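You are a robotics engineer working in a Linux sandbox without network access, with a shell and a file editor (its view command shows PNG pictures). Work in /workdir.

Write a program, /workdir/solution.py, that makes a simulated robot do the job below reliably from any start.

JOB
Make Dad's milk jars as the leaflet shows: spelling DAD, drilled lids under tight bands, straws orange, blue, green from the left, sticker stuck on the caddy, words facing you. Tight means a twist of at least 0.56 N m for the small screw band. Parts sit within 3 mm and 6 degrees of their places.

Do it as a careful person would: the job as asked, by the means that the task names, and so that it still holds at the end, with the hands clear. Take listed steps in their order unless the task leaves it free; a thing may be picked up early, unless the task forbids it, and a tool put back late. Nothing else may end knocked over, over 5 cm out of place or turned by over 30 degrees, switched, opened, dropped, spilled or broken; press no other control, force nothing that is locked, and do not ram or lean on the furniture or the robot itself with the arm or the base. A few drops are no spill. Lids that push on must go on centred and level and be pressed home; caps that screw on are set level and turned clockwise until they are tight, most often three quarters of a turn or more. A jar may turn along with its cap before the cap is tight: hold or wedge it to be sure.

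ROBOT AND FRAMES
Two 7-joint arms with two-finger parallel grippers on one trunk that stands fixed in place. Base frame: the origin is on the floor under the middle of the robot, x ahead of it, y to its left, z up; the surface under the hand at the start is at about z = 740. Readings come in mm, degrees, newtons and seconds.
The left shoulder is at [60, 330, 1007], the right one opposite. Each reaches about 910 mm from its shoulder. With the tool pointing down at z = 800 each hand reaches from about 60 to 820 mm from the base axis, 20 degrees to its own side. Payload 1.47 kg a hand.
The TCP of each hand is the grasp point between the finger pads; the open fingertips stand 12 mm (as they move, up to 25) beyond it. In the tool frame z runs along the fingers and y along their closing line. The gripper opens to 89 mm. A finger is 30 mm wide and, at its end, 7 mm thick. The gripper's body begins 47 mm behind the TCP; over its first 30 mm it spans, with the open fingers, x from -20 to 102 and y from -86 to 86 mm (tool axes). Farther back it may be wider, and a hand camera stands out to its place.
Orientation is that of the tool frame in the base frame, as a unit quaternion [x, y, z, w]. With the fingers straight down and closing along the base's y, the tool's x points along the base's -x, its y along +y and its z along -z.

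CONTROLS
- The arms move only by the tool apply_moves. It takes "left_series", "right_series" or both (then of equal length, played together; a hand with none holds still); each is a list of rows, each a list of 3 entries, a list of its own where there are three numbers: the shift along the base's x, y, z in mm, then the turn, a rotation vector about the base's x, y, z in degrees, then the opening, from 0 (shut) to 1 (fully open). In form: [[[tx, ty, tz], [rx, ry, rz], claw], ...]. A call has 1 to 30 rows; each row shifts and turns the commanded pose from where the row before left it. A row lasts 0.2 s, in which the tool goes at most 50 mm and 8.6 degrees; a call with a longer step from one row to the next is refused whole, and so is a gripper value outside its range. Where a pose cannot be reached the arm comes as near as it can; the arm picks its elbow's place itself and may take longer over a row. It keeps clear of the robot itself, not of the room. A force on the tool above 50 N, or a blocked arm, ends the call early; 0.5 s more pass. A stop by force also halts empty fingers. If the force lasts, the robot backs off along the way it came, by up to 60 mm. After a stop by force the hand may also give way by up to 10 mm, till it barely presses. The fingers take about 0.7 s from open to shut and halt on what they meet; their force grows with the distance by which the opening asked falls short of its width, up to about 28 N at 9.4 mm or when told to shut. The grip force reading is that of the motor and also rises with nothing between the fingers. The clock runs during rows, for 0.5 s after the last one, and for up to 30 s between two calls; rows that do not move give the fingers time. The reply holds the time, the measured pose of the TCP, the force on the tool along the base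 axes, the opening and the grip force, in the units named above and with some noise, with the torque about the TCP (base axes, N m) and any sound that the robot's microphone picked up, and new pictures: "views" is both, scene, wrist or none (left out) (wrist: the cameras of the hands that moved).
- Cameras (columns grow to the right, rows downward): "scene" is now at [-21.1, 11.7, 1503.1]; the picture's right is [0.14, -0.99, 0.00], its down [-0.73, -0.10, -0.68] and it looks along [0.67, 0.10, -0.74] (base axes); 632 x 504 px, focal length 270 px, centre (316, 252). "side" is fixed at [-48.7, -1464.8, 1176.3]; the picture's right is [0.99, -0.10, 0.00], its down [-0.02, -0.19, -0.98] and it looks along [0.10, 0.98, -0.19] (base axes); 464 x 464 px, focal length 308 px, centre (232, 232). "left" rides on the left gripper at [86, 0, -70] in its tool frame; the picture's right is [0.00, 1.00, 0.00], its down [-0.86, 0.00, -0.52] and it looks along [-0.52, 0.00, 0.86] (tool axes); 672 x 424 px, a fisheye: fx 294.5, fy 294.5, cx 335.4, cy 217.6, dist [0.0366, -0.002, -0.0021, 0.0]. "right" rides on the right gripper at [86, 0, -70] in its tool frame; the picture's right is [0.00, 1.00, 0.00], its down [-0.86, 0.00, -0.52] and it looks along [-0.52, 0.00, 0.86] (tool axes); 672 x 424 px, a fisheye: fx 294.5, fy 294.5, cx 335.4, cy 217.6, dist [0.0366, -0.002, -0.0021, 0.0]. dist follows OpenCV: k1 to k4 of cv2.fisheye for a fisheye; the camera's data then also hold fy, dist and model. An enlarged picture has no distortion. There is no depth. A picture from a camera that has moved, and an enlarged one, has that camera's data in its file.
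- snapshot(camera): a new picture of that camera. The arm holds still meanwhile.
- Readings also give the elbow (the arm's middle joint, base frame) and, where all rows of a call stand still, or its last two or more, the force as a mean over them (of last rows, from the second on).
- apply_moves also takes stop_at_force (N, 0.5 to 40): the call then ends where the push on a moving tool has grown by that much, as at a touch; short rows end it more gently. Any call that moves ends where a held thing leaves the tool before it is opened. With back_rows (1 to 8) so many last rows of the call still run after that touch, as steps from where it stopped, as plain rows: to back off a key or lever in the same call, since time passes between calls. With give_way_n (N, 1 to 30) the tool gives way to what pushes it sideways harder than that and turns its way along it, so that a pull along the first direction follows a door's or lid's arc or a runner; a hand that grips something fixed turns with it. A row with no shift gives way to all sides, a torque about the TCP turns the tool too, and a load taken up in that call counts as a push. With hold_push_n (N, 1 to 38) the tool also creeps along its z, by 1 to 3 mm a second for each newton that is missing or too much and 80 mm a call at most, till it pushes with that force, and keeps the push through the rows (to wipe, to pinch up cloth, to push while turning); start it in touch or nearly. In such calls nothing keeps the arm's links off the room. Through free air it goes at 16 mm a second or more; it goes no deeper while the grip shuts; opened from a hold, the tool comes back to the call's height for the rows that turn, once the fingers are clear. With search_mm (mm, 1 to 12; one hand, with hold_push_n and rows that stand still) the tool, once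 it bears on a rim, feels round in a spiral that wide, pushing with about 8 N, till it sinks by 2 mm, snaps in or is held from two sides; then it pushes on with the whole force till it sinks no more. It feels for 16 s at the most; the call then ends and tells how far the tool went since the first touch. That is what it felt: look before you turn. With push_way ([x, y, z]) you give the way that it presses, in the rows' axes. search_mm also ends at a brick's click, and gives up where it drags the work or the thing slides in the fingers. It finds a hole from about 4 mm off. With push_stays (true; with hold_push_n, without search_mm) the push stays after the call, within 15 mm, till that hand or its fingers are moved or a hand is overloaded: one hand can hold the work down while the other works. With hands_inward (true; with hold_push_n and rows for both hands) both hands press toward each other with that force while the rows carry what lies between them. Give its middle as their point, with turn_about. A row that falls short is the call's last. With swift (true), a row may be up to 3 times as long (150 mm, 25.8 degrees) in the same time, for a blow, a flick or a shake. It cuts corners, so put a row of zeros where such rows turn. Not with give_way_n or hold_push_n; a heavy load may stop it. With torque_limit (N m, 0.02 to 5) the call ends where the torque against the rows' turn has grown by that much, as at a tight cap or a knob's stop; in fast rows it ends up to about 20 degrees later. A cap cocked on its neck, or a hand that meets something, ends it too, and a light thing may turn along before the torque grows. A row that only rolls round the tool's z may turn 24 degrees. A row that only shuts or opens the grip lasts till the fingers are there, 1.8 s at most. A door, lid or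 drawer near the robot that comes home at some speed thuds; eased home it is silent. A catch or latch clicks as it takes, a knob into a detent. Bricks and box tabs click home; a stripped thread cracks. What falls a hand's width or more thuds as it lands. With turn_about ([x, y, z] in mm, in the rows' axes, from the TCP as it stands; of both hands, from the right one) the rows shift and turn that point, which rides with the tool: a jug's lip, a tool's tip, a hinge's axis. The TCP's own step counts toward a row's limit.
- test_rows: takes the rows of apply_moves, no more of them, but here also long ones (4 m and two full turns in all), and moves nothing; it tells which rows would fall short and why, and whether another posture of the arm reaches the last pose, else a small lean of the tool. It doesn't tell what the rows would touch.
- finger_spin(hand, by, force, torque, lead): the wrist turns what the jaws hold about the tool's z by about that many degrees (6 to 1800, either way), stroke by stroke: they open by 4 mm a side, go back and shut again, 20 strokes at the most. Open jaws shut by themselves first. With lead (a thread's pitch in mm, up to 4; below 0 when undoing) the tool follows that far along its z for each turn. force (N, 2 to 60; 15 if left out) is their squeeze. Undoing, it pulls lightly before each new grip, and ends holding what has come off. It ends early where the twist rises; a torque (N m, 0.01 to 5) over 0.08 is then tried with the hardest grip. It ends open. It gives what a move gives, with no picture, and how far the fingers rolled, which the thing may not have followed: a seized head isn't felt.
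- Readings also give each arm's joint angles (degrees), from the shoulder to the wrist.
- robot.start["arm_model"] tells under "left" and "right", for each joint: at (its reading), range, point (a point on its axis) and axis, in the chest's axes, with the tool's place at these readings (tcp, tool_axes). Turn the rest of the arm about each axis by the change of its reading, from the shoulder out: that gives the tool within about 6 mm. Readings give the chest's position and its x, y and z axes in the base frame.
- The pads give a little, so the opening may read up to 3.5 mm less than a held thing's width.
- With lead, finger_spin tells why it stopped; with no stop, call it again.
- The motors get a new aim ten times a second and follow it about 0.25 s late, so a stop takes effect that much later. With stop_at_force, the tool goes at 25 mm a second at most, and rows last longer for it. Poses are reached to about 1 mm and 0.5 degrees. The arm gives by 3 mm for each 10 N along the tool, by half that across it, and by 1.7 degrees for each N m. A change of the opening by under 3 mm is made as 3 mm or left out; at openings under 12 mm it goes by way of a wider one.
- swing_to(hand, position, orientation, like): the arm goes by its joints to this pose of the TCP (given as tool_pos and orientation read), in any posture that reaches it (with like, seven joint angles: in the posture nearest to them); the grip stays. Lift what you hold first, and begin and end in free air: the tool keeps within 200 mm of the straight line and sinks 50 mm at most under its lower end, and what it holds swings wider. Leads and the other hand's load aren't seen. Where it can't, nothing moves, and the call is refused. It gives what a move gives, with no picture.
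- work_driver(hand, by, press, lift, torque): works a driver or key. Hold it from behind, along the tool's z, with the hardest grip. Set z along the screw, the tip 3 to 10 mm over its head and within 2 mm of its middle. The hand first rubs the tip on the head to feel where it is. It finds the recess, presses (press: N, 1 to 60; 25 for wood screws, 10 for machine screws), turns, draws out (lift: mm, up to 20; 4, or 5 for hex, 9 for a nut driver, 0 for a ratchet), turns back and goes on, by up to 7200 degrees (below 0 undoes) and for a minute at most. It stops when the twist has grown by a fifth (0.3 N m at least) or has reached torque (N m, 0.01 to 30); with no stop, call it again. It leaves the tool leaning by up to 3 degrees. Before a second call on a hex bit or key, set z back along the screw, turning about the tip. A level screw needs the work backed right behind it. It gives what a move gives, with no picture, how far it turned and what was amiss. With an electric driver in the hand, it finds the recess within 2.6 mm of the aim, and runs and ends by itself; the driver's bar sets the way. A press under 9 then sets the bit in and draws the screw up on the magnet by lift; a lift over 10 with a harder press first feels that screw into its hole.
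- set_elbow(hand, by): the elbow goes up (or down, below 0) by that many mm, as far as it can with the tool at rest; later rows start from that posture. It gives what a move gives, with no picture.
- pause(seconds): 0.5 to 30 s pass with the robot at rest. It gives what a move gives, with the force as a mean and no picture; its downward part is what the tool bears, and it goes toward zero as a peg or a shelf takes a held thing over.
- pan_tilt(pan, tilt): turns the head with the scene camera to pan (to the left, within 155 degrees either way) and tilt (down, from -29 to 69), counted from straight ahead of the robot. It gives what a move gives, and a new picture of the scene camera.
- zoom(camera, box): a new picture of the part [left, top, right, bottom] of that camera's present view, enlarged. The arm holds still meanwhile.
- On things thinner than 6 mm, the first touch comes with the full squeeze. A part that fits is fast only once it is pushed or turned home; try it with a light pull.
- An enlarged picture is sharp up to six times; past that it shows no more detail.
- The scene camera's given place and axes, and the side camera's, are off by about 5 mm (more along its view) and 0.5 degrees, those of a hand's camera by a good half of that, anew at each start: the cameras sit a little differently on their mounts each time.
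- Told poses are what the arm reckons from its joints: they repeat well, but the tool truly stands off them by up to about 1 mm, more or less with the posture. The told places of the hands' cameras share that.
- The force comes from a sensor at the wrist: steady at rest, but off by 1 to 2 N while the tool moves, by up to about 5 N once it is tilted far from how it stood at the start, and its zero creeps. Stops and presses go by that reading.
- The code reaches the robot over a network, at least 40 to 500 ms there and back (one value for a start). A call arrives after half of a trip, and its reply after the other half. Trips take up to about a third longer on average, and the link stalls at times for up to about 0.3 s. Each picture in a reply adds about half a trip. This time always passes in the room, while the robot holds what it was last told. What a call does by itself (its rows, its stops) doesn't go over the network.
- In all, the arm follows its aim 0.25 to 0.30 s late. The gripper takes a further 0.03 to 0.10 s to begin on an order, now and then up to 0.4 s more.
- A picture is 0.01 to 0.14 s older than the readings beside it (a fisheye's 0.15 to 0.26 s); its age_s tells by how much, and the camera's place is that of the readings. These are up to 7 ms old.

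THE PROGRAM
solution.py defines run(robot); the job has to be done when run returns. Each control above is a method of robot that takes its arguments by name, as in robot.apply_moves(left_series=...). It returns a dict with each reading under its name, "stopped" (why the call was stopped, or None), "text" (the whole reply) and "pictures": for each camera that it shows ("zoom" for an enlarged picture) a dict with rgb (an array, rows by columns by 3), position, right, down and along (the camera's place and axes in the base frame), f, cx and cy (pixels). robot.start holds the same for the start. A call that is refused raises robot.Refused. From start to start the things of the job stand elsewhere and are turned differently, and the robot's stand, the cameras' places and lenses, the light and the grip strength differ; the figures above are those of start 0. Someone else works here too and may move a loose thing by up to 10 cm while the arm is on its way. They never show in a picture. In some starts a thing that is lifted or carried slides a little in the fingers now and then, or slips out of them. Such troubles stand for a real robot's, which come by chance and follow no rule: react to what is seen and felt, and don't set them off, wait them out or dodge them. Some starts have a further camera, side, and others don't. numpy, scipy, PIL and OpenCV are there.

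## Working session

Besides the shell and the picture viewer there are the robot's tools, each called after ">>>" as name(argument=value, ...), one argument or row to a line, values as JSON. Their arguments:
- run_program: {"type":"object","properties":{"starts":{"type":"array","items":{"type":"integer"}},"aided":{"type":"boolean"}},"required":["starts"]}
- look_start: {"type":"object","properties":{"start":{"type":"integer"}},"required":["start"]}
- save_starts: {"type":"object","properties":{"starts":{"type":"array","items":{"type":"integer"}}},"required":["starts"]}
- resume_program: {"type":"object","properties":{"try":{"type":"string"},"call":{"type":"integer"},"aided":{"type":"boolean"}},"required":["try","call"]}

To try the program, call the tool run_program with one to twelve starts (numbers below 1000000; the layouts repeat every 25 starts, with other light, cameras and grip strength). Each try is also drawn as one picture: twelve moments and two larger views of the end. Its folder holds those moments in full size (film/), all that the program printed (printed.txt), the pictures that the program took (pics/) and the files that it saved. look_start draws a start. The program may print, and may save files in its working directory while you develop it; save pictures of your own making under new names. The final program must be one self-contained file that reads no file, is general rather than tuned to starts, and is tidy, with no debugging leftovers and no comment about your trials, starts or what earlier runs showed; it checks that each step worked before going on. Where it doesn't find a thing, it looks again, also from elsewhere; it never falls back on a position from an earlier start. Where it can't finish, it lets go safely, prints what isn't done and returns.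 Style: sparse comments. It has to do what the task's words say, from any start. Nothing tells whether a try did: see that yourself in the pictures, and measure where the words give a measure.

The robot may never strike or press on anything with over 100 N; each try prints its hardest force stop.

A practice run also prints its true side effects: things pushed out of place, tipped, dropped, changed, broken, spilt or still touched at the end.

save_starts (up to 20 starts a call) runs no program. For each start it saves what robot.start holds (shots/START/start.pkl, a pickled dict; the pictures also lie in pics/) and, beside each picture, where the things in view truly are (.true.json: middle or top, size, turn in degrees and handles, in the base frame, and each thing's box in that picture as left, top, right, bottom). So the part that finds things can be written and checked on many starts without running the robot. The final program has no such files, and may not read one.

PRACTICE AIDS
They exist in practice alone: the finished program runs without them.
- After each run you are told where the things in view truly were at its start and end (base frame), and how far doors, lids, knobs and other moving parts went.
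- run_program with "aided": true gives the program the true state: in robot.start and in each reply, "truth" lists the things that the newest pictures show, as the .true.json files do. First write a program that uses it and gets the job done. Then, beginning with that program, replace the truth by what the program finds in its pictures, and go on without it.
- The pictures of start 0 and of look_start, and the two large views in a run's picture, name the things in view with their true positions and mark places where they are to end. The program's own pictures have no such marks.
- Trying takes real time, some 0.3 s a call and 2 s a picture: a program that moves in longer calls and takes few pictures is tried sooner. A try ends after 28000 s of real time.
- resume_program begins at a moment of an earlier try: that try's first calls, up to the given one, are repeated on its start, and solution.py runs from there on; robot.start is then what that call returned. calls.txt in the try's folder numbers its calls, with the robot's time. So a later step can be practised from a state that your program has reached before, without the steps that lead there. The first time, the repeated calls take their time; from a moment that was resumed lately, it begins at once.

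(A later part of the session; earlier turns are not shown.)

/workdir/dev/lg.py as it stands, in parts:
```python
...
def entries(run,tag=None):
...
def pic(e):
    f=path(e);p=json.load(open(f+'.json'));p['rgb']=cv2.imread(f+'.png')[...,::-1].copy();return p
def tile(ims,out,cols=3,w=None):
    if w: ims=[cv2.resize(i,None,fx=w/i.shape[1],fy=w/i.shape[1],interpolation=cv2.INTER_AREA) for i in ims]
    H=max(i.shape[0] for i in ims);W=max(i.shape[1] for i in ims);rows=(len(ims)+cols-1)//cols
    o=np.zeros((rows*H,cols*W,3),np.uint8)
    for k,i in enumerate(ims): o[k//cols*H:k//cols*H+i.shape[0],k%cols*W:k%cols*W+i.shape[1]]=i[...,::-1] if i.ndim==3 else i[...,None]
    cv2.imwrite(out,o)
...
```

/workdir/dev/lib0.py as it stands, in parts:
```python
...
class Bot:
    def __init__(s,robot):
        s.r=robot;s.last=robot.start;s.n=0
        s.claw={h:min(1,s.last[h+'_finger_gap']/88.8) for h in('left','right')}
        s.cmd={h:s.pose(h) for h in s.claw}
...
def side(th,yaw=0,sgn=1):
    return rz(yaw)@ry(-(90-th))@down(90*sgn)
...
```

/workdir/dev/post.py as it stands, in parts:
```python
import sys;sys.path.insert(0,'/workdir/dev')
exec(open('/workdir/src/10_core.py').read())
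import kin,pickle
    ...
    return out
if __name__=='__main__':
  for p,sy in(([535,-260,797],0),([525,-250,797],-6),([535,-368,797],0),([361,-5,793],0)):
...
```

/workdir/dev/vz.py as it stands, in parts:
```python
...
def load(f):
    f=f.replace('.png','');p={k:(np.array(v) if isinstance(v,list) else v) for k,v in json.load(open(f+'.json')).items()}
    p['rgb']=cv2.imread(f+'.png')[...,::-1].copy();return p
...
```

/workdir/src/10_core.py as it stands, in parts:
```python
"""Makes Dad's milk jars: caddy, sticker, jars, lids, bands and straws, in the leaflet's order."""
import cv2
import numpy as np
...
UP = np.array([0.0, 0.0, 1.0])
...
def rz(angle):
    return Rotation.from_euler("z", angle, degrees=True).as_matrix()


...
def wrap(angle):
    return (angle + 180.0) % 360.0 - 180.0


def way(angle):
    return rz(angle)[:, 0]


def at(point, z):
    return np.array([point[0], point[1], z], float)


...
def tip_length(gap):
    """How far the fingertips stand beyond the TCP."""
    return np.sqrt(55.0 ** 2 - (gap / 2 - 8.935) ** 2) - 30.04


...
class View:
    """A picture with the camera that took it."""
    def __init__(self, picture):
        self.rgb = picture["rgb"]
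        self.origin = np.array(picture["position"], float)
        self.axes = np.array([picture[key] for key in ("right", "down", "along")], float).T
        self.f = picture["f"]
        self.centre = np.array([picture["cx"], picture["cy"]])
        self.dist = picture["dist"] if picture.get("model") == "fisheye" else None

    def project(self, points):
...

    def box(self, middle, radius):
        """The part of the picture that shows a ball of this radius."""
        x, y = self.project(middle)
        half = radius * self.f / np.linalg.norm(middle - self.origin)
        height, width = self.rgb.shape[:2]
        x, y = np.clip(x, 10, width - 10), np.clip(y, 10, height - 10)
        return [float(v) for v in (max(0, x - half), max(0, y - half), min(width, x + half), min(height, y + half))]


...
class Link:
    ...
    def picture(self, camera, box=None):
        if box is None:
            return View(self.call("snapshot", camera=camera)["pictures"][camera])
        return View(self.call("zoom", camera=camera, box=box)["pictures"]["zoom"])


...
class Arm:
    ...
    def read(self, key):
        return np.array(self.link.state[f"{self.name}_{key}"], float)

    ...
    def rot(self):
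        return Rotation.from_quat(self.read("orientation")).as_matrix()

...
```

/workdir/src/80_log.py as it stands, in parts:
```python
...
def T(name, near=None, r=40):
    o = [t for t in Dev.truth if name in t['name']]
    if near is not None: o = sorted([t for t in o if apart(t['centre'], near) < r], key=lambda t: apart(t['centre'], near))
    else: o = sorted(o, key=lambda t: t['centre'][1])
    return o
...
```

View /workdir/pics/m.png

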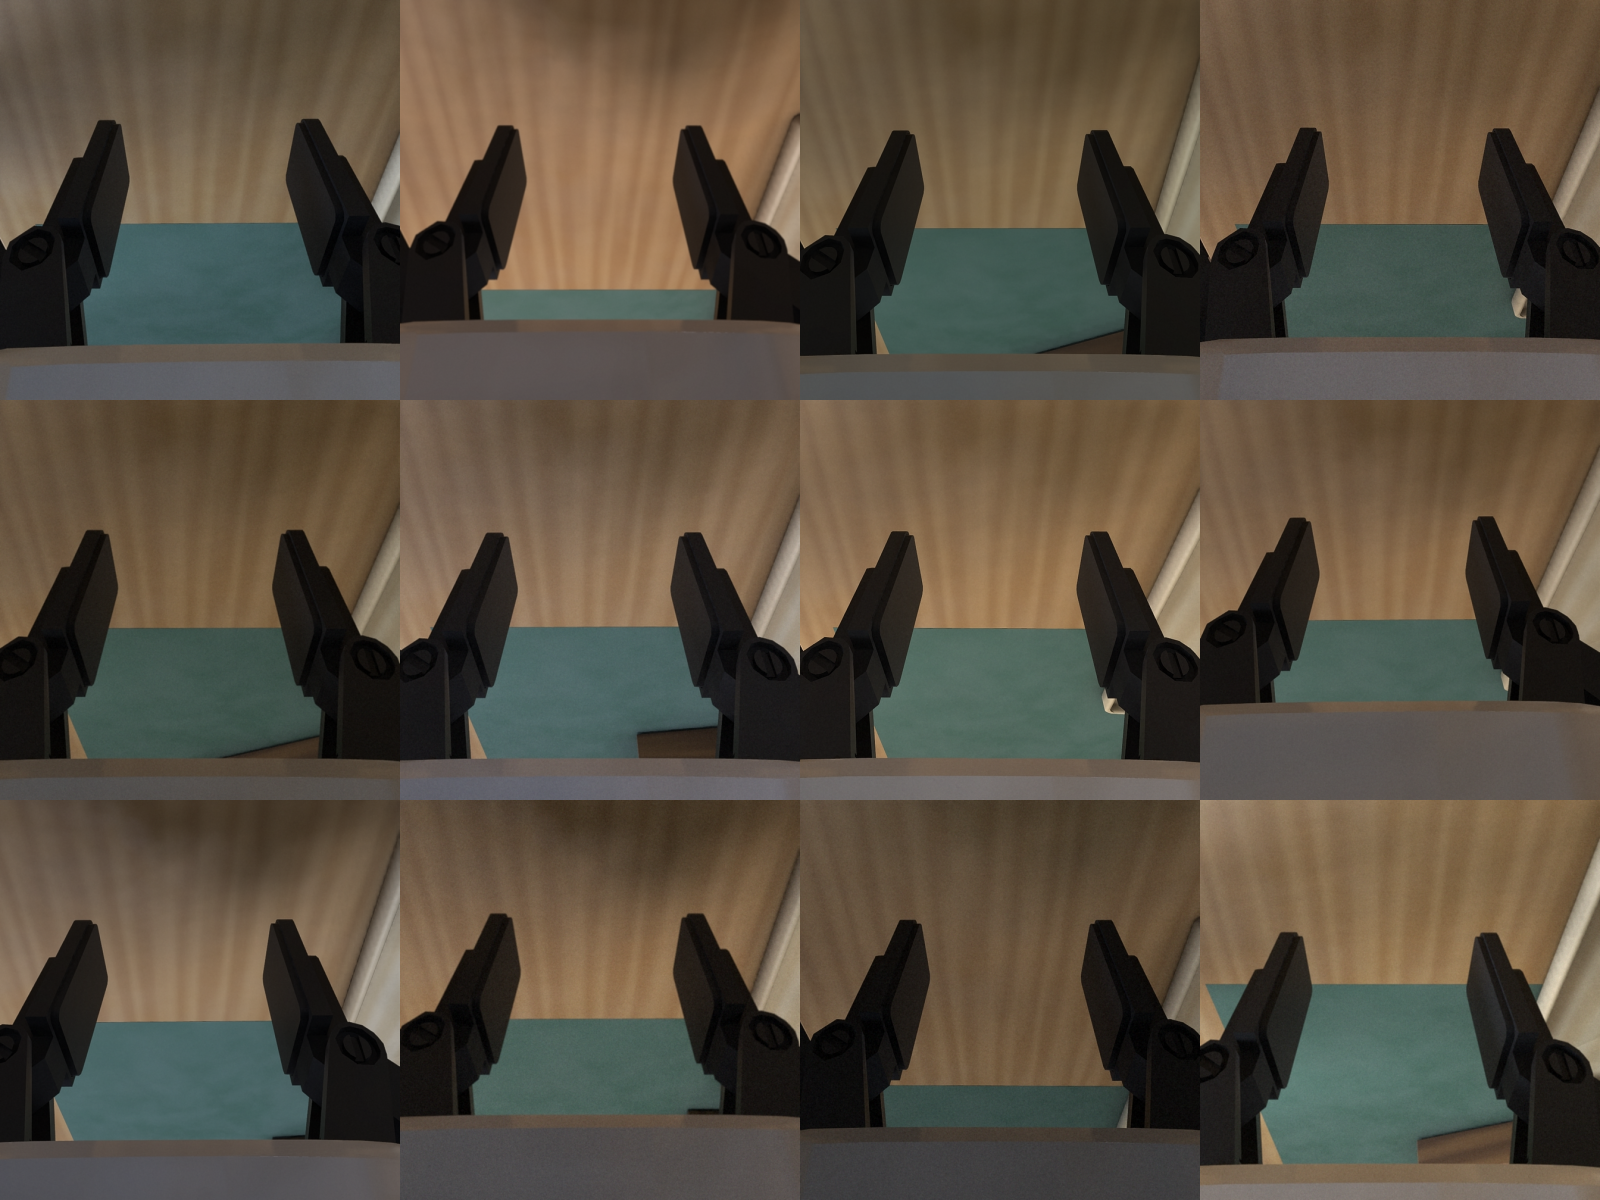

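View /workdir/pics/m1.png

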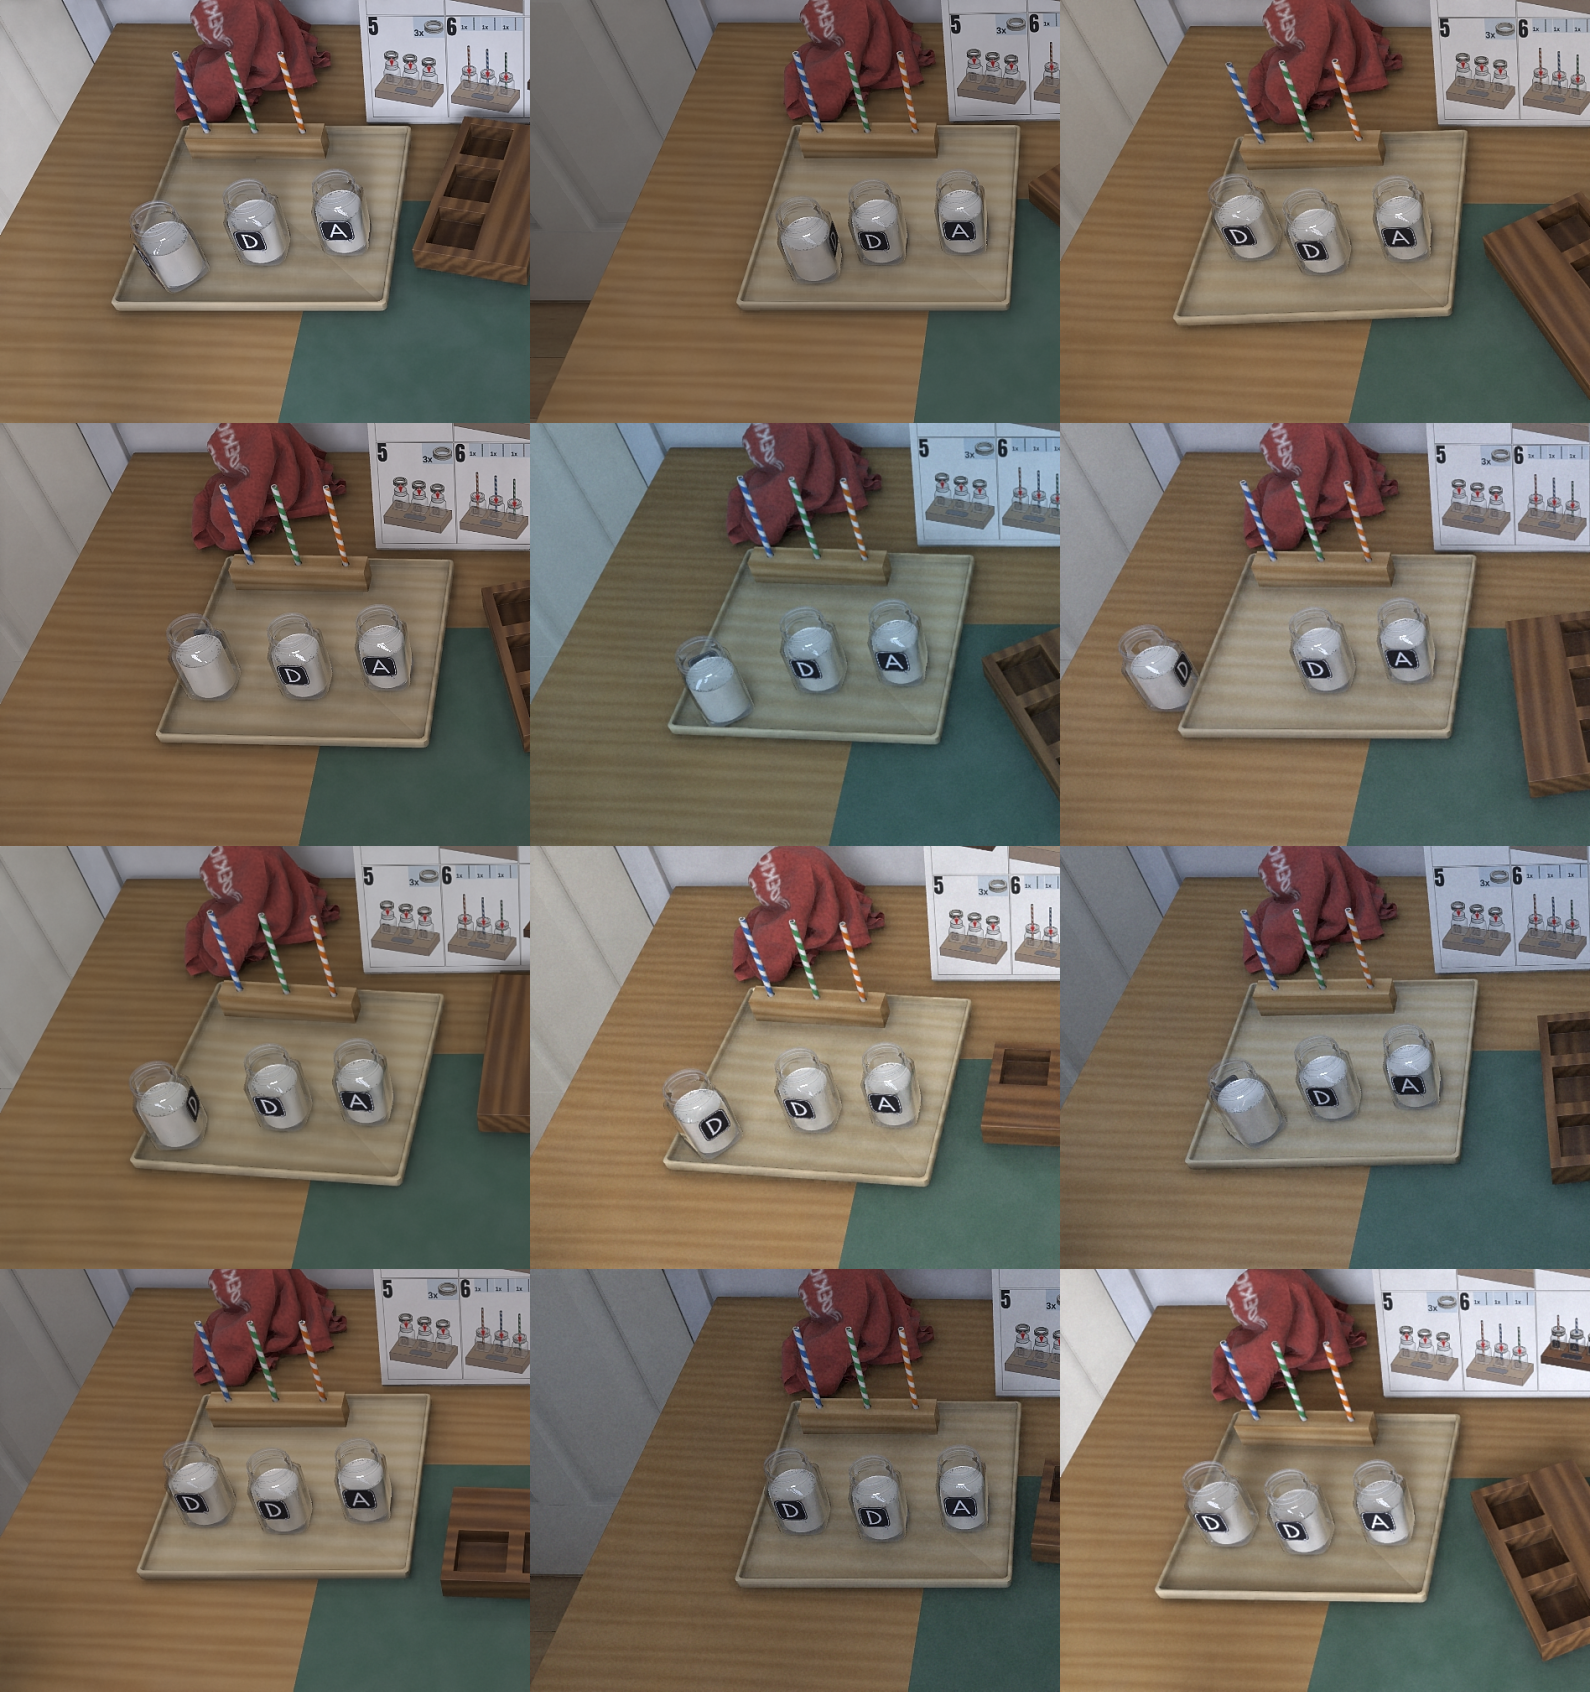

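```bash
cd /workdir; python3 - <<'E'
s=open('src/10_core.py').read()
s=s.replace('''        self.rgb = picture["rgb"]
''','''        self.image = cv2.GaussianBlur(np.log(picture["rgb"].astype(np.float32) + 12), (0, 0), 0.8)
''').replace("height, width = self.rgb.shape[:2]","height, width = self.image.shape[:2]")
s=s.replace('''    def box(self, middle, radius):''','''    def sample(self, pixels):
        """Log colours at rows of pixels; not a number outside the picture."""
        return cv2.remap(self.image, pixels.astype(np.float32), None, cv2.INTER_LINEAR, borderValue=(np.nan,) * 3)

    def pixel_size(self, point):
        return float(np.linalg.norm(point - self.origin) / self.f)

    def box(self, middle, radius):''')
s=s.replace("half = radius * self.f / np.linalg.norm(middle - self.origin)","half = radius / self.pixel_size(middle)")
open('src/10_core.py','w').write(s)
E
cat > src/20_see.py <<'E'
# ---------------------------------------------------------------- matching outlines

# What an edge looks like: any step, darker inside, less yellow inside, or a bright line.
STEP, DARK, PALE, LINE = range(4)
SLIDES = (50, 50, 0.5, 0, 0, 0)
LIES = (50, 50, 0.5, 0, 0, 20)


class Outline:
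    """Edge points with their outward ways, the side from which each shows, and their look."""

    def __init__(self, points, along, out, side, look):
        self.points = np.array(points, float)
        self.along, self.out, self.side = (np.broadcast_to(v, self.points.shape) for v in (along, out, side))
        self.look = np.broadcast_to(look, len(self.points))

    def parts(self):
        return self.points, self.along, self.out, self.side, self.look

    def __add__(self, other):
        return Outline(*map(np.concatenate, zip(self.parts(), other.parts())))

    def placed(self, pos, rot=np.eye(3)):
        return Outline(self.points @ rot.T + pos, self.along @ rot.T, self.out @ rot.T, self.side @ rot.T, self.look)

    def seen_from(self, origin):
        shows = np.sum(self.side * (origin - self.points), axis=1) > 0
        return Outline(*(part[shows] for part in self.parts()))


def path(corners, spacing, look, side=UP):
    """An outline along corners that run anticlockwise as seen from its side."""
    corners = np.array(corners, float)
    corners = np.pad(corners, ((0, 0), (0, 3 - corners.shape[1])))
    legs = np.diff(corners, axis=0)
    length = np.r_[0, np.cumsum(np.linalg.norm(legs, axis=1))]
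    count = max(1, round(length[-1] / spacing))
    marks = (np.arange(count) + 0.5) * length[-1] / count
    leg = np.searchsorted(length, marks) - 1
    along = legs[leg] / np.diff(length)[leg, None]
    return Outline(corners[leg] + along * (marks - length[leg])[:, None], along, np.cross(along, side), side, look)


def circle(radius, z, look, half=None):
    """A level circle; of a silhouette only the "near" or the "far" half shows."""
    angle = np.linspace(0, 2 * np.pi, int(12 + 2.5 * radius), endpoint=False)
    out = np.c_[np.cos(angle), np.sin(angle), 0 * angle]
    return Outline(radius * out + z * UP, np.cross(UP, out), out, {None: UP, "near": out, "far": -out}[half], look)


def flanks(radius, low, high, toward, look):
    """The two sides of an upright cylinder, seen from a level offset."""
    bearing = np.degrees(np.arctan2(toward[1], toward[0]))
    spread = np.degrees(np.arccos(min(1.0, radius / np.hypot(*toward[:2]))))
    heights = np.outer(np.linspace(low, high, 20), UP)
    left, right = (Outline(radius * way(a) + heights, UP, way(a), way(bearing), look)
                   for a in (bearing - spread, bearing + spread))
    return left + right


def contrast(inside, on, outside, look):
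    step = outside - inside
    if look == STEP:
        return np.sqrt(np.mean(step ** 2, axis=-1)) + np.abs(step[..., 0] - step[..., 2])
    if look == DARK:
        return 0.5 * step.mean(axis=-1)
    if look == PALE:
        return 2 * (step[..., 0] - step[..., 2])
    return 0.5 * (on - np.maximum(inside, outside)).mean(axis=-1)


def saturated(strength):
    strength = np.maximum(np.nan_to_num(strength), 0)
    return strength / (strength + 0.06)


def across(outline, spot):
    """Where the outline's points lie under a projection, and the outward ways there."""
    points = spot(outline.points)
    normal = (spot(outline.points + 0.1 * outline.along) - points) @ [[0, 1], [-1, 0]]
    normal *= np.sign(np.sum(normal * (spot(outline.points + 0.1 * outline.out) - points), axis=1))[:, None]
    return points, normal / (np.linalg.norm(normal, axis=1, keepdims=True) + 1e-12)


def search(outline, view, pos, rot, reach, cell, turns=(0,), count=1):
    """Slides and turns an outline in its own plane; gives the best (score, pos, rot)."""
    cell = max(cell, view.pixel_size(pos))
    eye = rot.T @ (view.origin - pos)

    def spot(points):
        return (eye + (points - eye) * eye[2] / (eye[2] - points[:, 2:]))[:, :2] / cell

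    shapes = [outline.placed(0, rz(turn)).seen_from(eye) for turn in turns]
    spots = [across(shape, spot) for shape in shapes]
    steps = int(np.ceil(np.asarray(reach) / cell))
    half = steps + int(max(np.abs(points).max() for points, _ in spots)) + 3
    grid = np.arange(-half, half + 0.6, 0.5) * cell - cell / 4
    plane = pos + grid[None, :, None] * rot[:, 0] + grid[:, None, None] * rot[:, 1]
    flat = cv2.resize(view.sample(view.project(plane)), None, fx=0.5, fy=0.5, interpolation=cv2.INTER_AREA)

    def moved(by):
        return cv2.warpAffine(flat, np.c_[np.eye(2), -by], flat.shape[1::-1], borderValue=(np.nan,) * 3)

    @functools.lru_cache(None)
    def evidence(look, sector):
        normal, tangent = 1.5 * way(22.5 * sector)[:2], 1.5 * way(22.5 * sector + 90)[:2]
        strength = contrast(moved(-normal), flat, moved(normal), look)
        clutter = contrast(moved(-tangent), flat, moved(tangent), look)
        return saturated(strength - np.abs(clutter))

    scores = np.zeros((len(turns), 2 * steps + 1, 2 * steps + 1), np.float32)
    for score, shape, (points, normal) in zip(scores, shapes, spots):
        sectors = np.round(np.degrees(np.arctan2(normal[:, 1], normal[:, 0])) / 22.5).astype(int) % 16
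        for (x, y), look, sector in zip(np.round(points).astype(int) + half, shape.look, sectors):
            score += evidence(look, sector)[y - steps:y + steps + 1, x - steps:x + steps + 1] / len(points)
    found = []
    for _ in range(count):
        turn, y, x = np.unravel_index(scores.argmax(), scores.shape)
        found.append((float(scores.max()), pos + rot[:, :2] @ [x - steps, y - steps] * cell, rot @ rz(turns[turn])))
        near = int(35 / cell)
        scores[:, max(0, y - near):y + near, max(0, x - near):x + near] = 0
    return found


def edges(outline, view, width):
    """For each point, how many pixels outward its edge lies, and how clear it is."""
    points, normal = across(outline, view.project)
    offsets = np.linspace(-2.5 * width, 2.5 * width, 31)
    pixels = points[:, None] + offsets[:, None] * normal[:, None]
    strength = np.zeros(pixels.shape[:2])
    for look in set(outline.look):
        these = outline.look == look
        span = max(1.5, width / 2, 0.8 / view.pixel_size(outline.points[0]) if look == LINE else 0)
        step = span * normal[these, None]
        strength[these] = contrast(*(view.sample(pixels[these] + k * step) for k in (-1, 0, 1)), look)
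    shown = np.isfinite(strength).all(axis=1)
    strength = np.maximum(np.nan_to_num(strength), 0)
    weight = strength ** 3 * np.exp(-0.5 * (offsets / width) ** 2) + 1e-12
    offset = weight @ offsets / weight.sum(axis=1)
    peak = saturated(strength[:, 11:20].max(axis=1) - 0.5 * np.median(strength, axis=1))
    return points, normal, offset, shown * peak * np.exp(-0.5 * (offset / width) ** 2)


def fit(outline, views, pos, rot, slack, blur=1.0):
    """Draws an outline onto the edges in the views; slack is its freedom in its own axes (mm, degrees)."""
    def posed(change):
        change = change * slack
        return pos + rot @ change[:3], rot @ Rotation.from_rotvec(change[3:], degrees=True).as_matrix()

    change, clear = np.zeros(6), []
    for share in np.repeat([1.0, 0.6, 0.35, 0.2], 4):
        normal_matrix, pull, clear = np.eye(6), -change, []
        for view in views:
            now, now_rot = posed(change)
            shape = outline.seen_from(now_rot.T @ (view.origin - now))
            width = max(1.6, share * blur / view.pixel_size(now))
            points, normal, offset, weight = edges(shape.placed(now, now_rot), view, width)
            nudged = [shape.placed(*posed(change + 1e-3 * axis)).points for axis in np.eye(6)]
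            slope = np.sum((view.project(nudged) - points) * normal, axis=2) / 1e-3
            normal_matrix += (slope * weight ** 2) @ slope.T / 4
            pull += (slope * weight ** 2) @ offset / 4
            clear.append(weight.mean())
        change += np.linalg.solve(normal_matrix, pull)
    return (float(np.mean(clear)), *posed(change))


E
sed -i 's/^import cv2$/import functools\n\nimport cv2/' src/10_core.py
cat > dev/pv.py <<'E'
# perception dev helpers
import sys,glob,json;sys.path.insert(0,'/workdir/dev')
from lg import *
import lg
for _f in('10_core','20_see','25_things'):
    if os.path.exists('/workdir/src/%s.py'%_f): exec(compile(open('/workdir/src/%s.py'%_f).read(),_f,'exec'))
LOOKS=sorted(glob.glob('/workdir/runs/029_*')+glob.glob('/workdir/runs/030_*'))
def tool(e,h=None):
    h=h or e['cam'];s=e['state'];return np.array(s[h+'_tool_pos']),Rotation.from_quat(s[h+'_orientation']).as_matrix()
def view(e,err=None):
    p=pic(e);v=View(p);v.rgb=p['rgb'];v.e=e
    if err is not None and e['cam'] in err: v.origin=v.origin+tool(e)[1]@err[e['cam']]
    return v
def tr(e,name,near=None):
    o=[t for t in e['truth'] if name in t['name']]
    return sorted(o,key=lambda t:t['centre'][1] if near is None else np.linalg.norm(np.array(t['centre'])[:2]-near[:2]))
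def yaw_of(rot): return np.degrees(np.arctan2(rot[1,0],rot[0,0]))
def gam(im): return (255*np.clip(im/np.percentile(im,99.5),0,1)**.75).astype(np.uint8)
def draw(v,*shapes,k=1,crop=None):
    im=cv2.resize(gam(v.rgb),None,fx=k,fy=k,interpolation=cv2.INTER_CUBIC);P=[]
    for s in shapes:
        for p in v.project(s.seen_from(v.origin).points):
            P.append(p);cv2.circle(im,tuple(np.round(((p+.5)*k-.5)*16).astype(int).clip(-1e5,1e5).astype(int).tolist()),16,(255,0,255),-1,cv2.LINE_AA,4)
    if crop:
        P=np.array(P)*k;a=np.maximum(P.min(0)-crop,0).astype(int);b=(P.max(0)+crop).astype(int);im=im[a[1]:b[1],a[0]:b[0]]
    return im
def flat(v,pos,rot,hx,hy,cell):
    gx=np.arange(-hx,hx+1e-6,cell);gy=np.arange(hy,-hy-1e-6,-cell)
    P=pos+gx[None,:,None]*rot[:,0]+gy[:,None,None]*rot[:,1]
    return cv2.remap(v.rgb,v.project(P).astype(np.float32),None,cv2.INTER_CUBIC)
E
cat > src/25_things.py <<'E'
def box(x0, y0, x1, y1, spacing, look):
    return path([(x0, y0), (x1, y0), (x1, y1), (x0, y1), (x0, y0)], spacing, look)


CADDY = box(-66, -115, 66, 115, 6, STEP)
for u in (-74, 0, 74):
    CADDY += box(26 - 28.25, u - 28.25, 26 + 28.25, u + 28.25, 4, STEP)
E
cat > dev/t1.py <<'E'
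exec(open('/workdir/dev/pv.py').read())
import time
ims=[]
for r in LOOKS:
    e=entries(r,'survey')[1];v=view(e);t=tr(e,'caddy')[0];t0=time.time()
    F=search(CADDY,v,np.array([600,0,774.]),np.eye(3),200,3,np.arange(0,360,3.),2);t1=time.time()
    s,p,R=fit(CADDY,[v],F[0][1],F[0][2],LIES,3)
    print(r[-3:],'%.2f %.2f %.2f'%(F[0][0],F[1][0],s),p-t['centre'],round(wrap(yaw_of(R)-t['yaw']-90),1),'%.1f %.1f'%(t1-t0,time.time()-t1),end=' | ')
    for e in entries(r,'caddy')+entries(r,'caddy_low'):
        v=view(e);F=search(CADDY,v,p,R,25,1.5,np.arange(-6,7,1.5));s,p2,R2=fit(CADDY,[v],F[0][1],F[0][2],LIES,2)
        print('%.2f %.2f'%(F[0][0],s),p2-t['centre'],round(wrap(yaw_of(R2)-t['yaw']-90),1),end=' | ')
        if e['tag']=='caddy':ims.append(draw(v,CADDY.placed(p2,R2)))
    print()
tile(ims[:6],'/workdir/pics/m.png',3,530)
E
python3 dev/t1.py
```

```text
104 0.68 0.59 0.79 [ 3.2  12.22 17.12] -0.1 0.3 0.0 | 0.72 0.74 [-3.1   0.06 14.52] -0.6 | 0.52 0.64 [-1.98 -1.28 13.88] -0.8 | 
112 0.77 0.64 0.81 [ 7.    5.15 17.34] 0.3 0.3 0.0 | 0.78 0.79 [-3.87  0.62 19.41] 0.2 | 0.67 0.69 [-3.82  0.75 19.03] 0.2 | 
102 0.79 0.61 0.84 [-3.01 -0.77 17.27] -0.1 0.3 0.0 | 0.86 0.80 [ 4.04  2.27 16.68] 0.3 | 0.70 0.71 [ 3.94  2.04 17.19] 0.2 | 
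105 0.71 0.58 0.78 [-2.82 -6.57 17.05] 0.4 0.3 0.0 | 0.88 0.87 [ 1.12  0.4  15.5 ] 0.4 | 0.67 0.73 [ 1.02  0.53 15.18] 0.4 | 
107 0.78 0.64 0.76 [  0.22 -11.83  17.44] -0.7 0.3 0.0 | 0.85 0.80 [ 2.43  3.53 19.29] -0.2 | 0.71 0.70 [ 2.29  3.21 19.8 ] -0.3 | 
111 0.76 0.57 0.82 [-2.91  4.73 16.68] -0.4 0.3 0.0 | 0.90 0.85 [ 1.65 -3.52 16.58] -0.4 | 0.71 0.70 [ 1.69 -3.54 16.5 ] -0.3 | 
113 0.70 0.57 0.78 [-7.35 -0.71 17.03] -0.3 0.3 0.0 | 0.81 0.82 [-2.8   0.65 14.82] -0.4 | 0.60 0.72 [-2.33  1.44 14.32] -0.3 | 
114 0.75 0.62 0.68 [-13.83 -13.32  16.55] -0.6 0.3 0.0 | 0.75 0.75 [-0.93  1.13 13.82] -0.3 | 0.58 0.68 [-0.65  1.4  13.71] -0.4 | 
115 0.77 0.61 0.84 [-0.32  4.32 16.7 ] 0.8 0.3 0.0 | 0.83 0.81 [ 4.46 -3.07 16.15] 0.7 | 0.69 0.73 [ 4.24 -2.37 15.9 ] 0.5 | 
118 0.84 0.69 0.87 [ 9.51 -3.49 17.16] -0.2 0.3 0.0 | 0.87 0.85 [-4.07  2.13 15.39] 0.4 | 0.68 0.72 [-3.74  2.09 15.17] 0.5 | 
119 0.71 0.62 0.80 [-7.98 10.1  17.11] -0.9 0.3 0.0 | 0.80 0.76 [ 1.07  2.53 17.35] -0.1 | 0.65 0.68 [ 1.21  2.22 17.07] -0.2 | 
120 0.71 0.57 0.68 [-7.13 -0.37 16.73] 0.3 0.3 0.0 | 0.92 0.83 [-3.59 -2.9  16.45] 0.0 | 0.74 0.72 [-4.07 -2.47 15.63] -0.1 | 
122 0.74 0.61 0.82 [-2.02  2.89 16.84] 0.0 0.3 0.0 | 
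124 0.65 0.54 0.78 [-3.43 -2.43 16.94] -0.1 0.3 0.0 | 0.86 0.83 [ 1.   -3.71 17.72] -0.3 | 0.70 0.68 [ 0.89 -3.22 17.3 ] -0.1 | 
```

```bash
cd /workdir; cat > dev/cal.py <<'E'
exec(open('/workdir/dev/pv.py').read())
import copy,pickle
def moved(v,err):
    w=copy.copy(v);p,R=tool(v.e);w.origin=v.origin+R@err[:3];w.axes=R@Rotation.from_rotvec(err[3:6],degrees=True).as_matrix()@R.T@v.axes;return w
def cad(a,b):
    C=box(-66-b,-115-b,66+b,115+b,3,STEP)
    for u in (-74,0,74): C+=box(26-28.25-a,u-28.25-a,26+28.25+a,u+28.25+a,56.5/28+a/14,STEP)
    return C
if __name__=='__main__':
  out={}
  for r in LOOKS:
    for h in('left','right'):
        E=[e for e in entries(r,'spin') if e['cam']==h]
        if len(E)<4: continue
        V=[view(e) for e in E];t=tr(entries(r,'survey')[1],'caddy')[0];p0=at(t['centre'],774);y0=t['yaw']+90
        d=[]
        for v in V:
            F=search(CADDY,v,p0,rz(y0),12,1)[0];s,p,R=fit(CADDY,[v],F[1],F[2],(50,50,5,0,0,2),2);d.append(tool(v.e)[1].T@(p0-p))
        x=np.r_[np.median(d,0),np.zeros(3+4)]
        base=cad(0,0);isp=np.abs(base.points[:,0]-26)<29;isp&=np.abs(base.points[:,1])<105
        def model(x):
            s=Outline(base.points+base.out*(isp*x[9])[:,None],*base.parts()[1:]);return s.placed(p0+[x[6],x[7],0],rz(y0+x[8]))
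        sig=np.array([9,9,9,.3,.3,.3,9,9,9,1.])
        for w in [6]*4+[4]*4+[2.5]*4+[1.6]*8:
            A=np.diag(1/sig**2);b=-x/sig**2;res=[]
            for v in V:
                pts,n,off,wt=edges(model(x),moved(v,x),w)
                J=np.array([np.sum((moved(v,x+1e-3*a).project(model(x+1e-3*a).points)-pts)*n,1)/1e-3 for a in np.eye(10)])
                A+=(J*wt**2)@J.T/4;b+=(J*wt**2)@off/4;res.append(np.sqrt(np.sum(wt**2*off**2)/np.sum(wt**2)))
            x+=np.linalg.solve(A,b)
        print(r[-3:],h,x,np.array(res));out[r,h]=x[:6]
  pickle.dump(out,open('/workdir/dev/cal.pkl','wb'))
E
python3 dev/cal.py
```

```text
104 left [-3.28 -3.79  2.41 -0.41 -0.26 -0.01 -0.64 -0.04 -0.26 -0.15] [0.43 0.39 0.36 0.45]
104 right [ 0.28  1.2  -3.45  0.   -0.33 -0.01 -1.1   0.17 -0.64 -0.06] [0.42 0.42 0.45 0.37]
112 left [ 3.03  0.65 -4.23 -0.15  0.01 -0.02  1.24  0.21  0.18 -0.32] [0.39 0.36 0.35 0.38]
112 right [ 1.87  4.77  2.34  0.21  0.23 -0.08  0.67 -0.59  0.27 -0.18] [0.44 0.51 0.52 0.39]
102 left [ 0.22  1.02  1.44  0.09  0.04  0.03 -0.16  0.61  0.52 -0.2 ] [0.37 0.31 0.41 0.35]
102 right [-2.7   0.49  0.51  0.14 -0.41 -0.02  0.5  -0.05  0.39 -0.22] [0.36 0.44 0.5  0.38]
105 left [ 2.64 -2.68 -1.92 -0.1  -0.15 -0.04 -0.14  0.2   0.03 -0.14] [0.4  0.5  0.36 0.39]
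105 right [-0.74  0.16 -2.02 -0.13  0.    0.04  0.31 -0.23  0.39 -0.2 ] [0.6  0.49 0.43 0.53]
107 left [ 0.47  0.34  2.88 -0.08 -0.11 -0.02  0.16  0.91  0.28 -0.2 ] [0.52 0.45 0.36 0.5 ]
107 right [-3.35 -0.08  3.85 -0.19 -0.32  0.04 -0.7   0.54 -0.41 -0.17] [0.48 0.35 0.41 0.51]
111 left [ 0.98  0.86  1.94 -0.04 -0.08 -0.   -0.09 -0.68 -0.41 -0.18] [0.36 0.35 0.37 0.46]
111 right [-1.79 -3.53 -0.8  -0.07  0.13 -0.04 -0.52 -0.65 -0.34 -0.26] [0.33 0.28 0.38 0.37]
113 left [ 1.5   0.94  1.04  0.33  0.06  0.01 -1.89 -0.64 -0.36 -0.14] [0.4  0.37 0.36 0.54]
113 right [ 2.88 -0.01 -2.8  -0.13 -0.04 -0.02 -0.58 -0.   -0.34 -0.15] [0.42 0.3  0.39 0.41]
114 left [ 0.03  1.69 -5.1  -0.38  0.2   0.07  1.19 -0.16 -0.13 -0.2 ] [0.5  0.4  0.52 0.32]
114 right [-1.55 -0.12 -4.07  0.    0.01  0.05 -0.7  -0.73 -0.46 -0.16] [0.37 0.45 0.39 0.46]
115 left [-2.51  4.23  0.93 -0.25 -0.26 -0.01 -0.29 -0.66  0.38 -0.11] [0.36 0.42 0.32 0.31]
115 right [-3.73 -1.49 -0.73  0.09 -0.    0.05  0.19 -1.13  0.56 -0.16] [0.35 0.37 0.35 0.38]
118 left [-2.84  0.25 -2.73 -0.09  0.16 -0.   -1.29  0.32  0.35 -0.18] [0.34 0.4  0.41 0.34]
118 right [ 2.08 -3.16 -2.27  0.13 -0.06 -0.05 -0.75  0.61  0.45 -0.15] [0.39 0.36 0.38 0.48]
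119 left [-0.85 -0.89 -1.1   0.18 -0.4  -0.01 -0.02  1.18 -0.22 -0.2 ] [0.43 0.38 0.42 0.34]
119 right [-1.67  0.28 -0.03  0.19  0.05  0.03  0.76  0.84 -0.19 -0.26] [0.39 0.47 0.52 0.58]
120 left [ 0.81  2.22  2.75 -0.26 -0.16 -0.01 -0.69 -0.36 -0.34 -0.19] [0.36 0.4  0.39 0.48]
120 right [ 3.12 -1.28 -1.35  0.03  0.1   0.03 -1.26 -0.21  0.   -0.26] [0.43 0.38 0.37 0.42]
122 left [-3.47 -2.45  1.49  0.16 -0.28  0.03 -0.18 -1.42  0.19 -0.21] [0.44 0.38 0.4  0.54]
124 left [ 0.15  0.95 -1.26  0.04 -0.03 -0.05 -0.47  0.09 -0.36 -0.19] [0.51 0.44 0.3  0.47]
124 right [-1.66 -3.69  0.79 -0.09  0.04  0.01 -0.12 -0.22 -0.26 -0.15] [0.36 0.35 0.44 0.42]
```

```bash
cd /workdir; cat > dev/t2.py <<'E'
exec(open('/workdir/dev/cal.py').read().split("if __name__")[0])
cal=pickle.load(open('/workdir/dev/cal.pkl','rb'))
def seg(a,b,out,n=12):
    a,b=np.array(a,float),np.array(b,float);return Outline(np.linspace(a,b,n),(b-a)/np.linalg.norm(b-a),out,(1,0,-1),DARK)
def fingers(gap):
    z=tip_length(gap);S=[]
    for s in(1,-1):
        y=s*gap/2
        S.append([seg((14.5,y+s*2.5,z-.5),(14.5,y+s*6,z-.5),(0,0,1),8),seg((15,y+s*7,z-3),(15,y+s*7,z-12),(0,s,0)),
          seg((10,y,z-.5),(-10,y,z-.5),(0,-s,0)),seg((-14.5,y,z-5),(-14.5,y,z-32),(0,-s,0),20),seg((7.5,y+s*14,z-19),(7.5,y+s*14,z-30),(0,s,0))])
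    return S
ims=[];res=[]
for (r,h),x in cal.items():
    e=[e for e in entries(r,'fingers') if e['cam']==h][0];v=moved(view(e),x);p,R=tool(e);g=e['state'][h+'_finger_gap']
    S=fingers(g);row=[]
    for side in S:
        for s in side:
            s=s.placed(p,R)
            o=0
            for w in(6,4,2,1.6,1.6,1.6):
                pts,n,off,wt=edges(Outline(s.points+o*s.out,*s.parts()[1:]),v,w);k=np.mean(np.sum((v.project(s.points+s.out*.1)-v.project(s.points))*n,1))/.1;o+=np.median(off)/k
            row.append(o)
    res.append(row);print(r[-3:],h[0],g,np.array(row))
    if len(ims)<2: ims.append(draw(v,*[s.placed(p,R) for side in S for s in side],k=2.3,crop=40))
print(np.mean(res,0),np.std(res,0))
tile(ims,'/workdir/pics/m.png',1)
E
python3 dev/t2.py
```

```text
104 l 60.1 [-0.53 -0.25  0.27  0.65 -0.6  -0.59  0.45 -0.49 -0.18  0.12]
104 r 60.1 [-0.14  1.03 -0.74 -0.4   0.72  0.23  0.04  0.38  0.51 -0.18]
112 l 60.0 [-0.31  0.82 -0.84 -0.54  0.53 -0.03 -0.13  0.1   0.27 -0.37]
112 r 60.0 [-0.4   0.13  0.01  0.32 -0.14 -0.37  0.76 -0.56 -0.17  0.42]
102 l 60.0 [ 0.31  1.09 -0.69 -0.61  0.94 -0.16  0.19  0.06  0.47 -0.18]
102 r 60.0 [ 0.04  0.17  0.05  0.27 -0.1  -0.04  0.73 -0.43 -0.2   0.45]
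105 l 60.0 [-2.11  0.3  -0.74  0.22 -0.02 -1.64 -0.01 -0.36  0.21 -0.19]
105 r 60.0 [ 1.11  1.33 -0.63 -0.74  1.13  0.71  0.33  0.33  0.47 -0.02]
107 l 60.1 [ 0.07 -0.34  0.54  0.66 -0.58 -0.02  0.8  -0.66 -0.47  0.48]
107 r 60.1 [ 0.76  1.05 -0.5  -0.5   0.72  0.95  0.06  0.53  0.44 -0.19]
111 l 60.0 [-0.9   0.6  -0.77 -0.42  0.36 -1.21 -0.64  0.34  0.92 -1.02]
111 r 60.0 [ 0.49  1.15 -0.73 -0.6   0.88  0.31  0.55 -0.2   0.    0.29]
113 l 60.0 [-0.38 -0.31  0.51  0.78 -0.48 -0.72  1.36 -1.31 -0.75  1.02]
113 r 60.0 [-0.81  0.99 -1.08 -0.66  0.71 -0.83 -0.56  0.53  0.97 -0.85]
114 l 60.1 [-0.5  -0.28  0.27  0.54 -0.62 -0.38  0.08 -0.11  0.14 -0.26]
114 r 60.1 [-0.31  1.13 -0.87 -0.37  0.76  0.26  0.41 -0.04  0.14  0.23]
115 l 60.0 [-1.18  0.03 -0.18  0.27 -0.23 -1.28  0.24 -0.57  0.12 -0.15]
115 r 60.0 [-1.4   0.96 -1.24 -0.45  0.64 -1.32 -0.02 -0.12  0.5  -0.28]
118 l 60.0 [-0.55 -0.64  0.6   0.93 -0.93 -0.41  1.05 -1.2  -0.92  0.76]
118 r 60.0 [-0.8   1.26 -1.46 -0.92  0.91 -0.71 -0.66  0.63  0.94 -0.87]
119 l 60.0 [ 0.45  0.92 -0.39 -0.26  0.7   0.18  0.84 -0.44 -0.15  0.52]
119 r 60.0 [ 0.18 -0.62  0.7   0.79 -0.97  0.44  0.75 -0.51 -0.58  0.5 ]
120 l 60.0 [-1.35  0.23 -0.51  0.08 -0.12 -0.82 -0.16 -0.12  0.24 -0.39]
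120 r 60.0 [ 0.52  1.48 -1.11 -1.04  1.21  0.46  0.08  0.33  0.42 -0.13]
122 l 59.8 [-1.02  1.16 -1.34 -0.87  0.9  -1.41 -0.57  0.22  0.89 -0.99]
124 l 60.1 [ 1.24  0.73  0.04 -0.04  0.54  1.25  1.17 -0.47 -0.51  0.91]
124 r 60.1 [-1.41 -0.1  -0.29  0.43 -0.46 -1.32  0.25 -0.49  0.   -0.01]
[-0.33  0.52 -0.41 -0.09  0.24 -0.31  0.27 -0.17  0.14 -0.01] [0.8  0.65 0.61 0.58 0.66 0.76 0.54 0.49 0.5  0.54]
```

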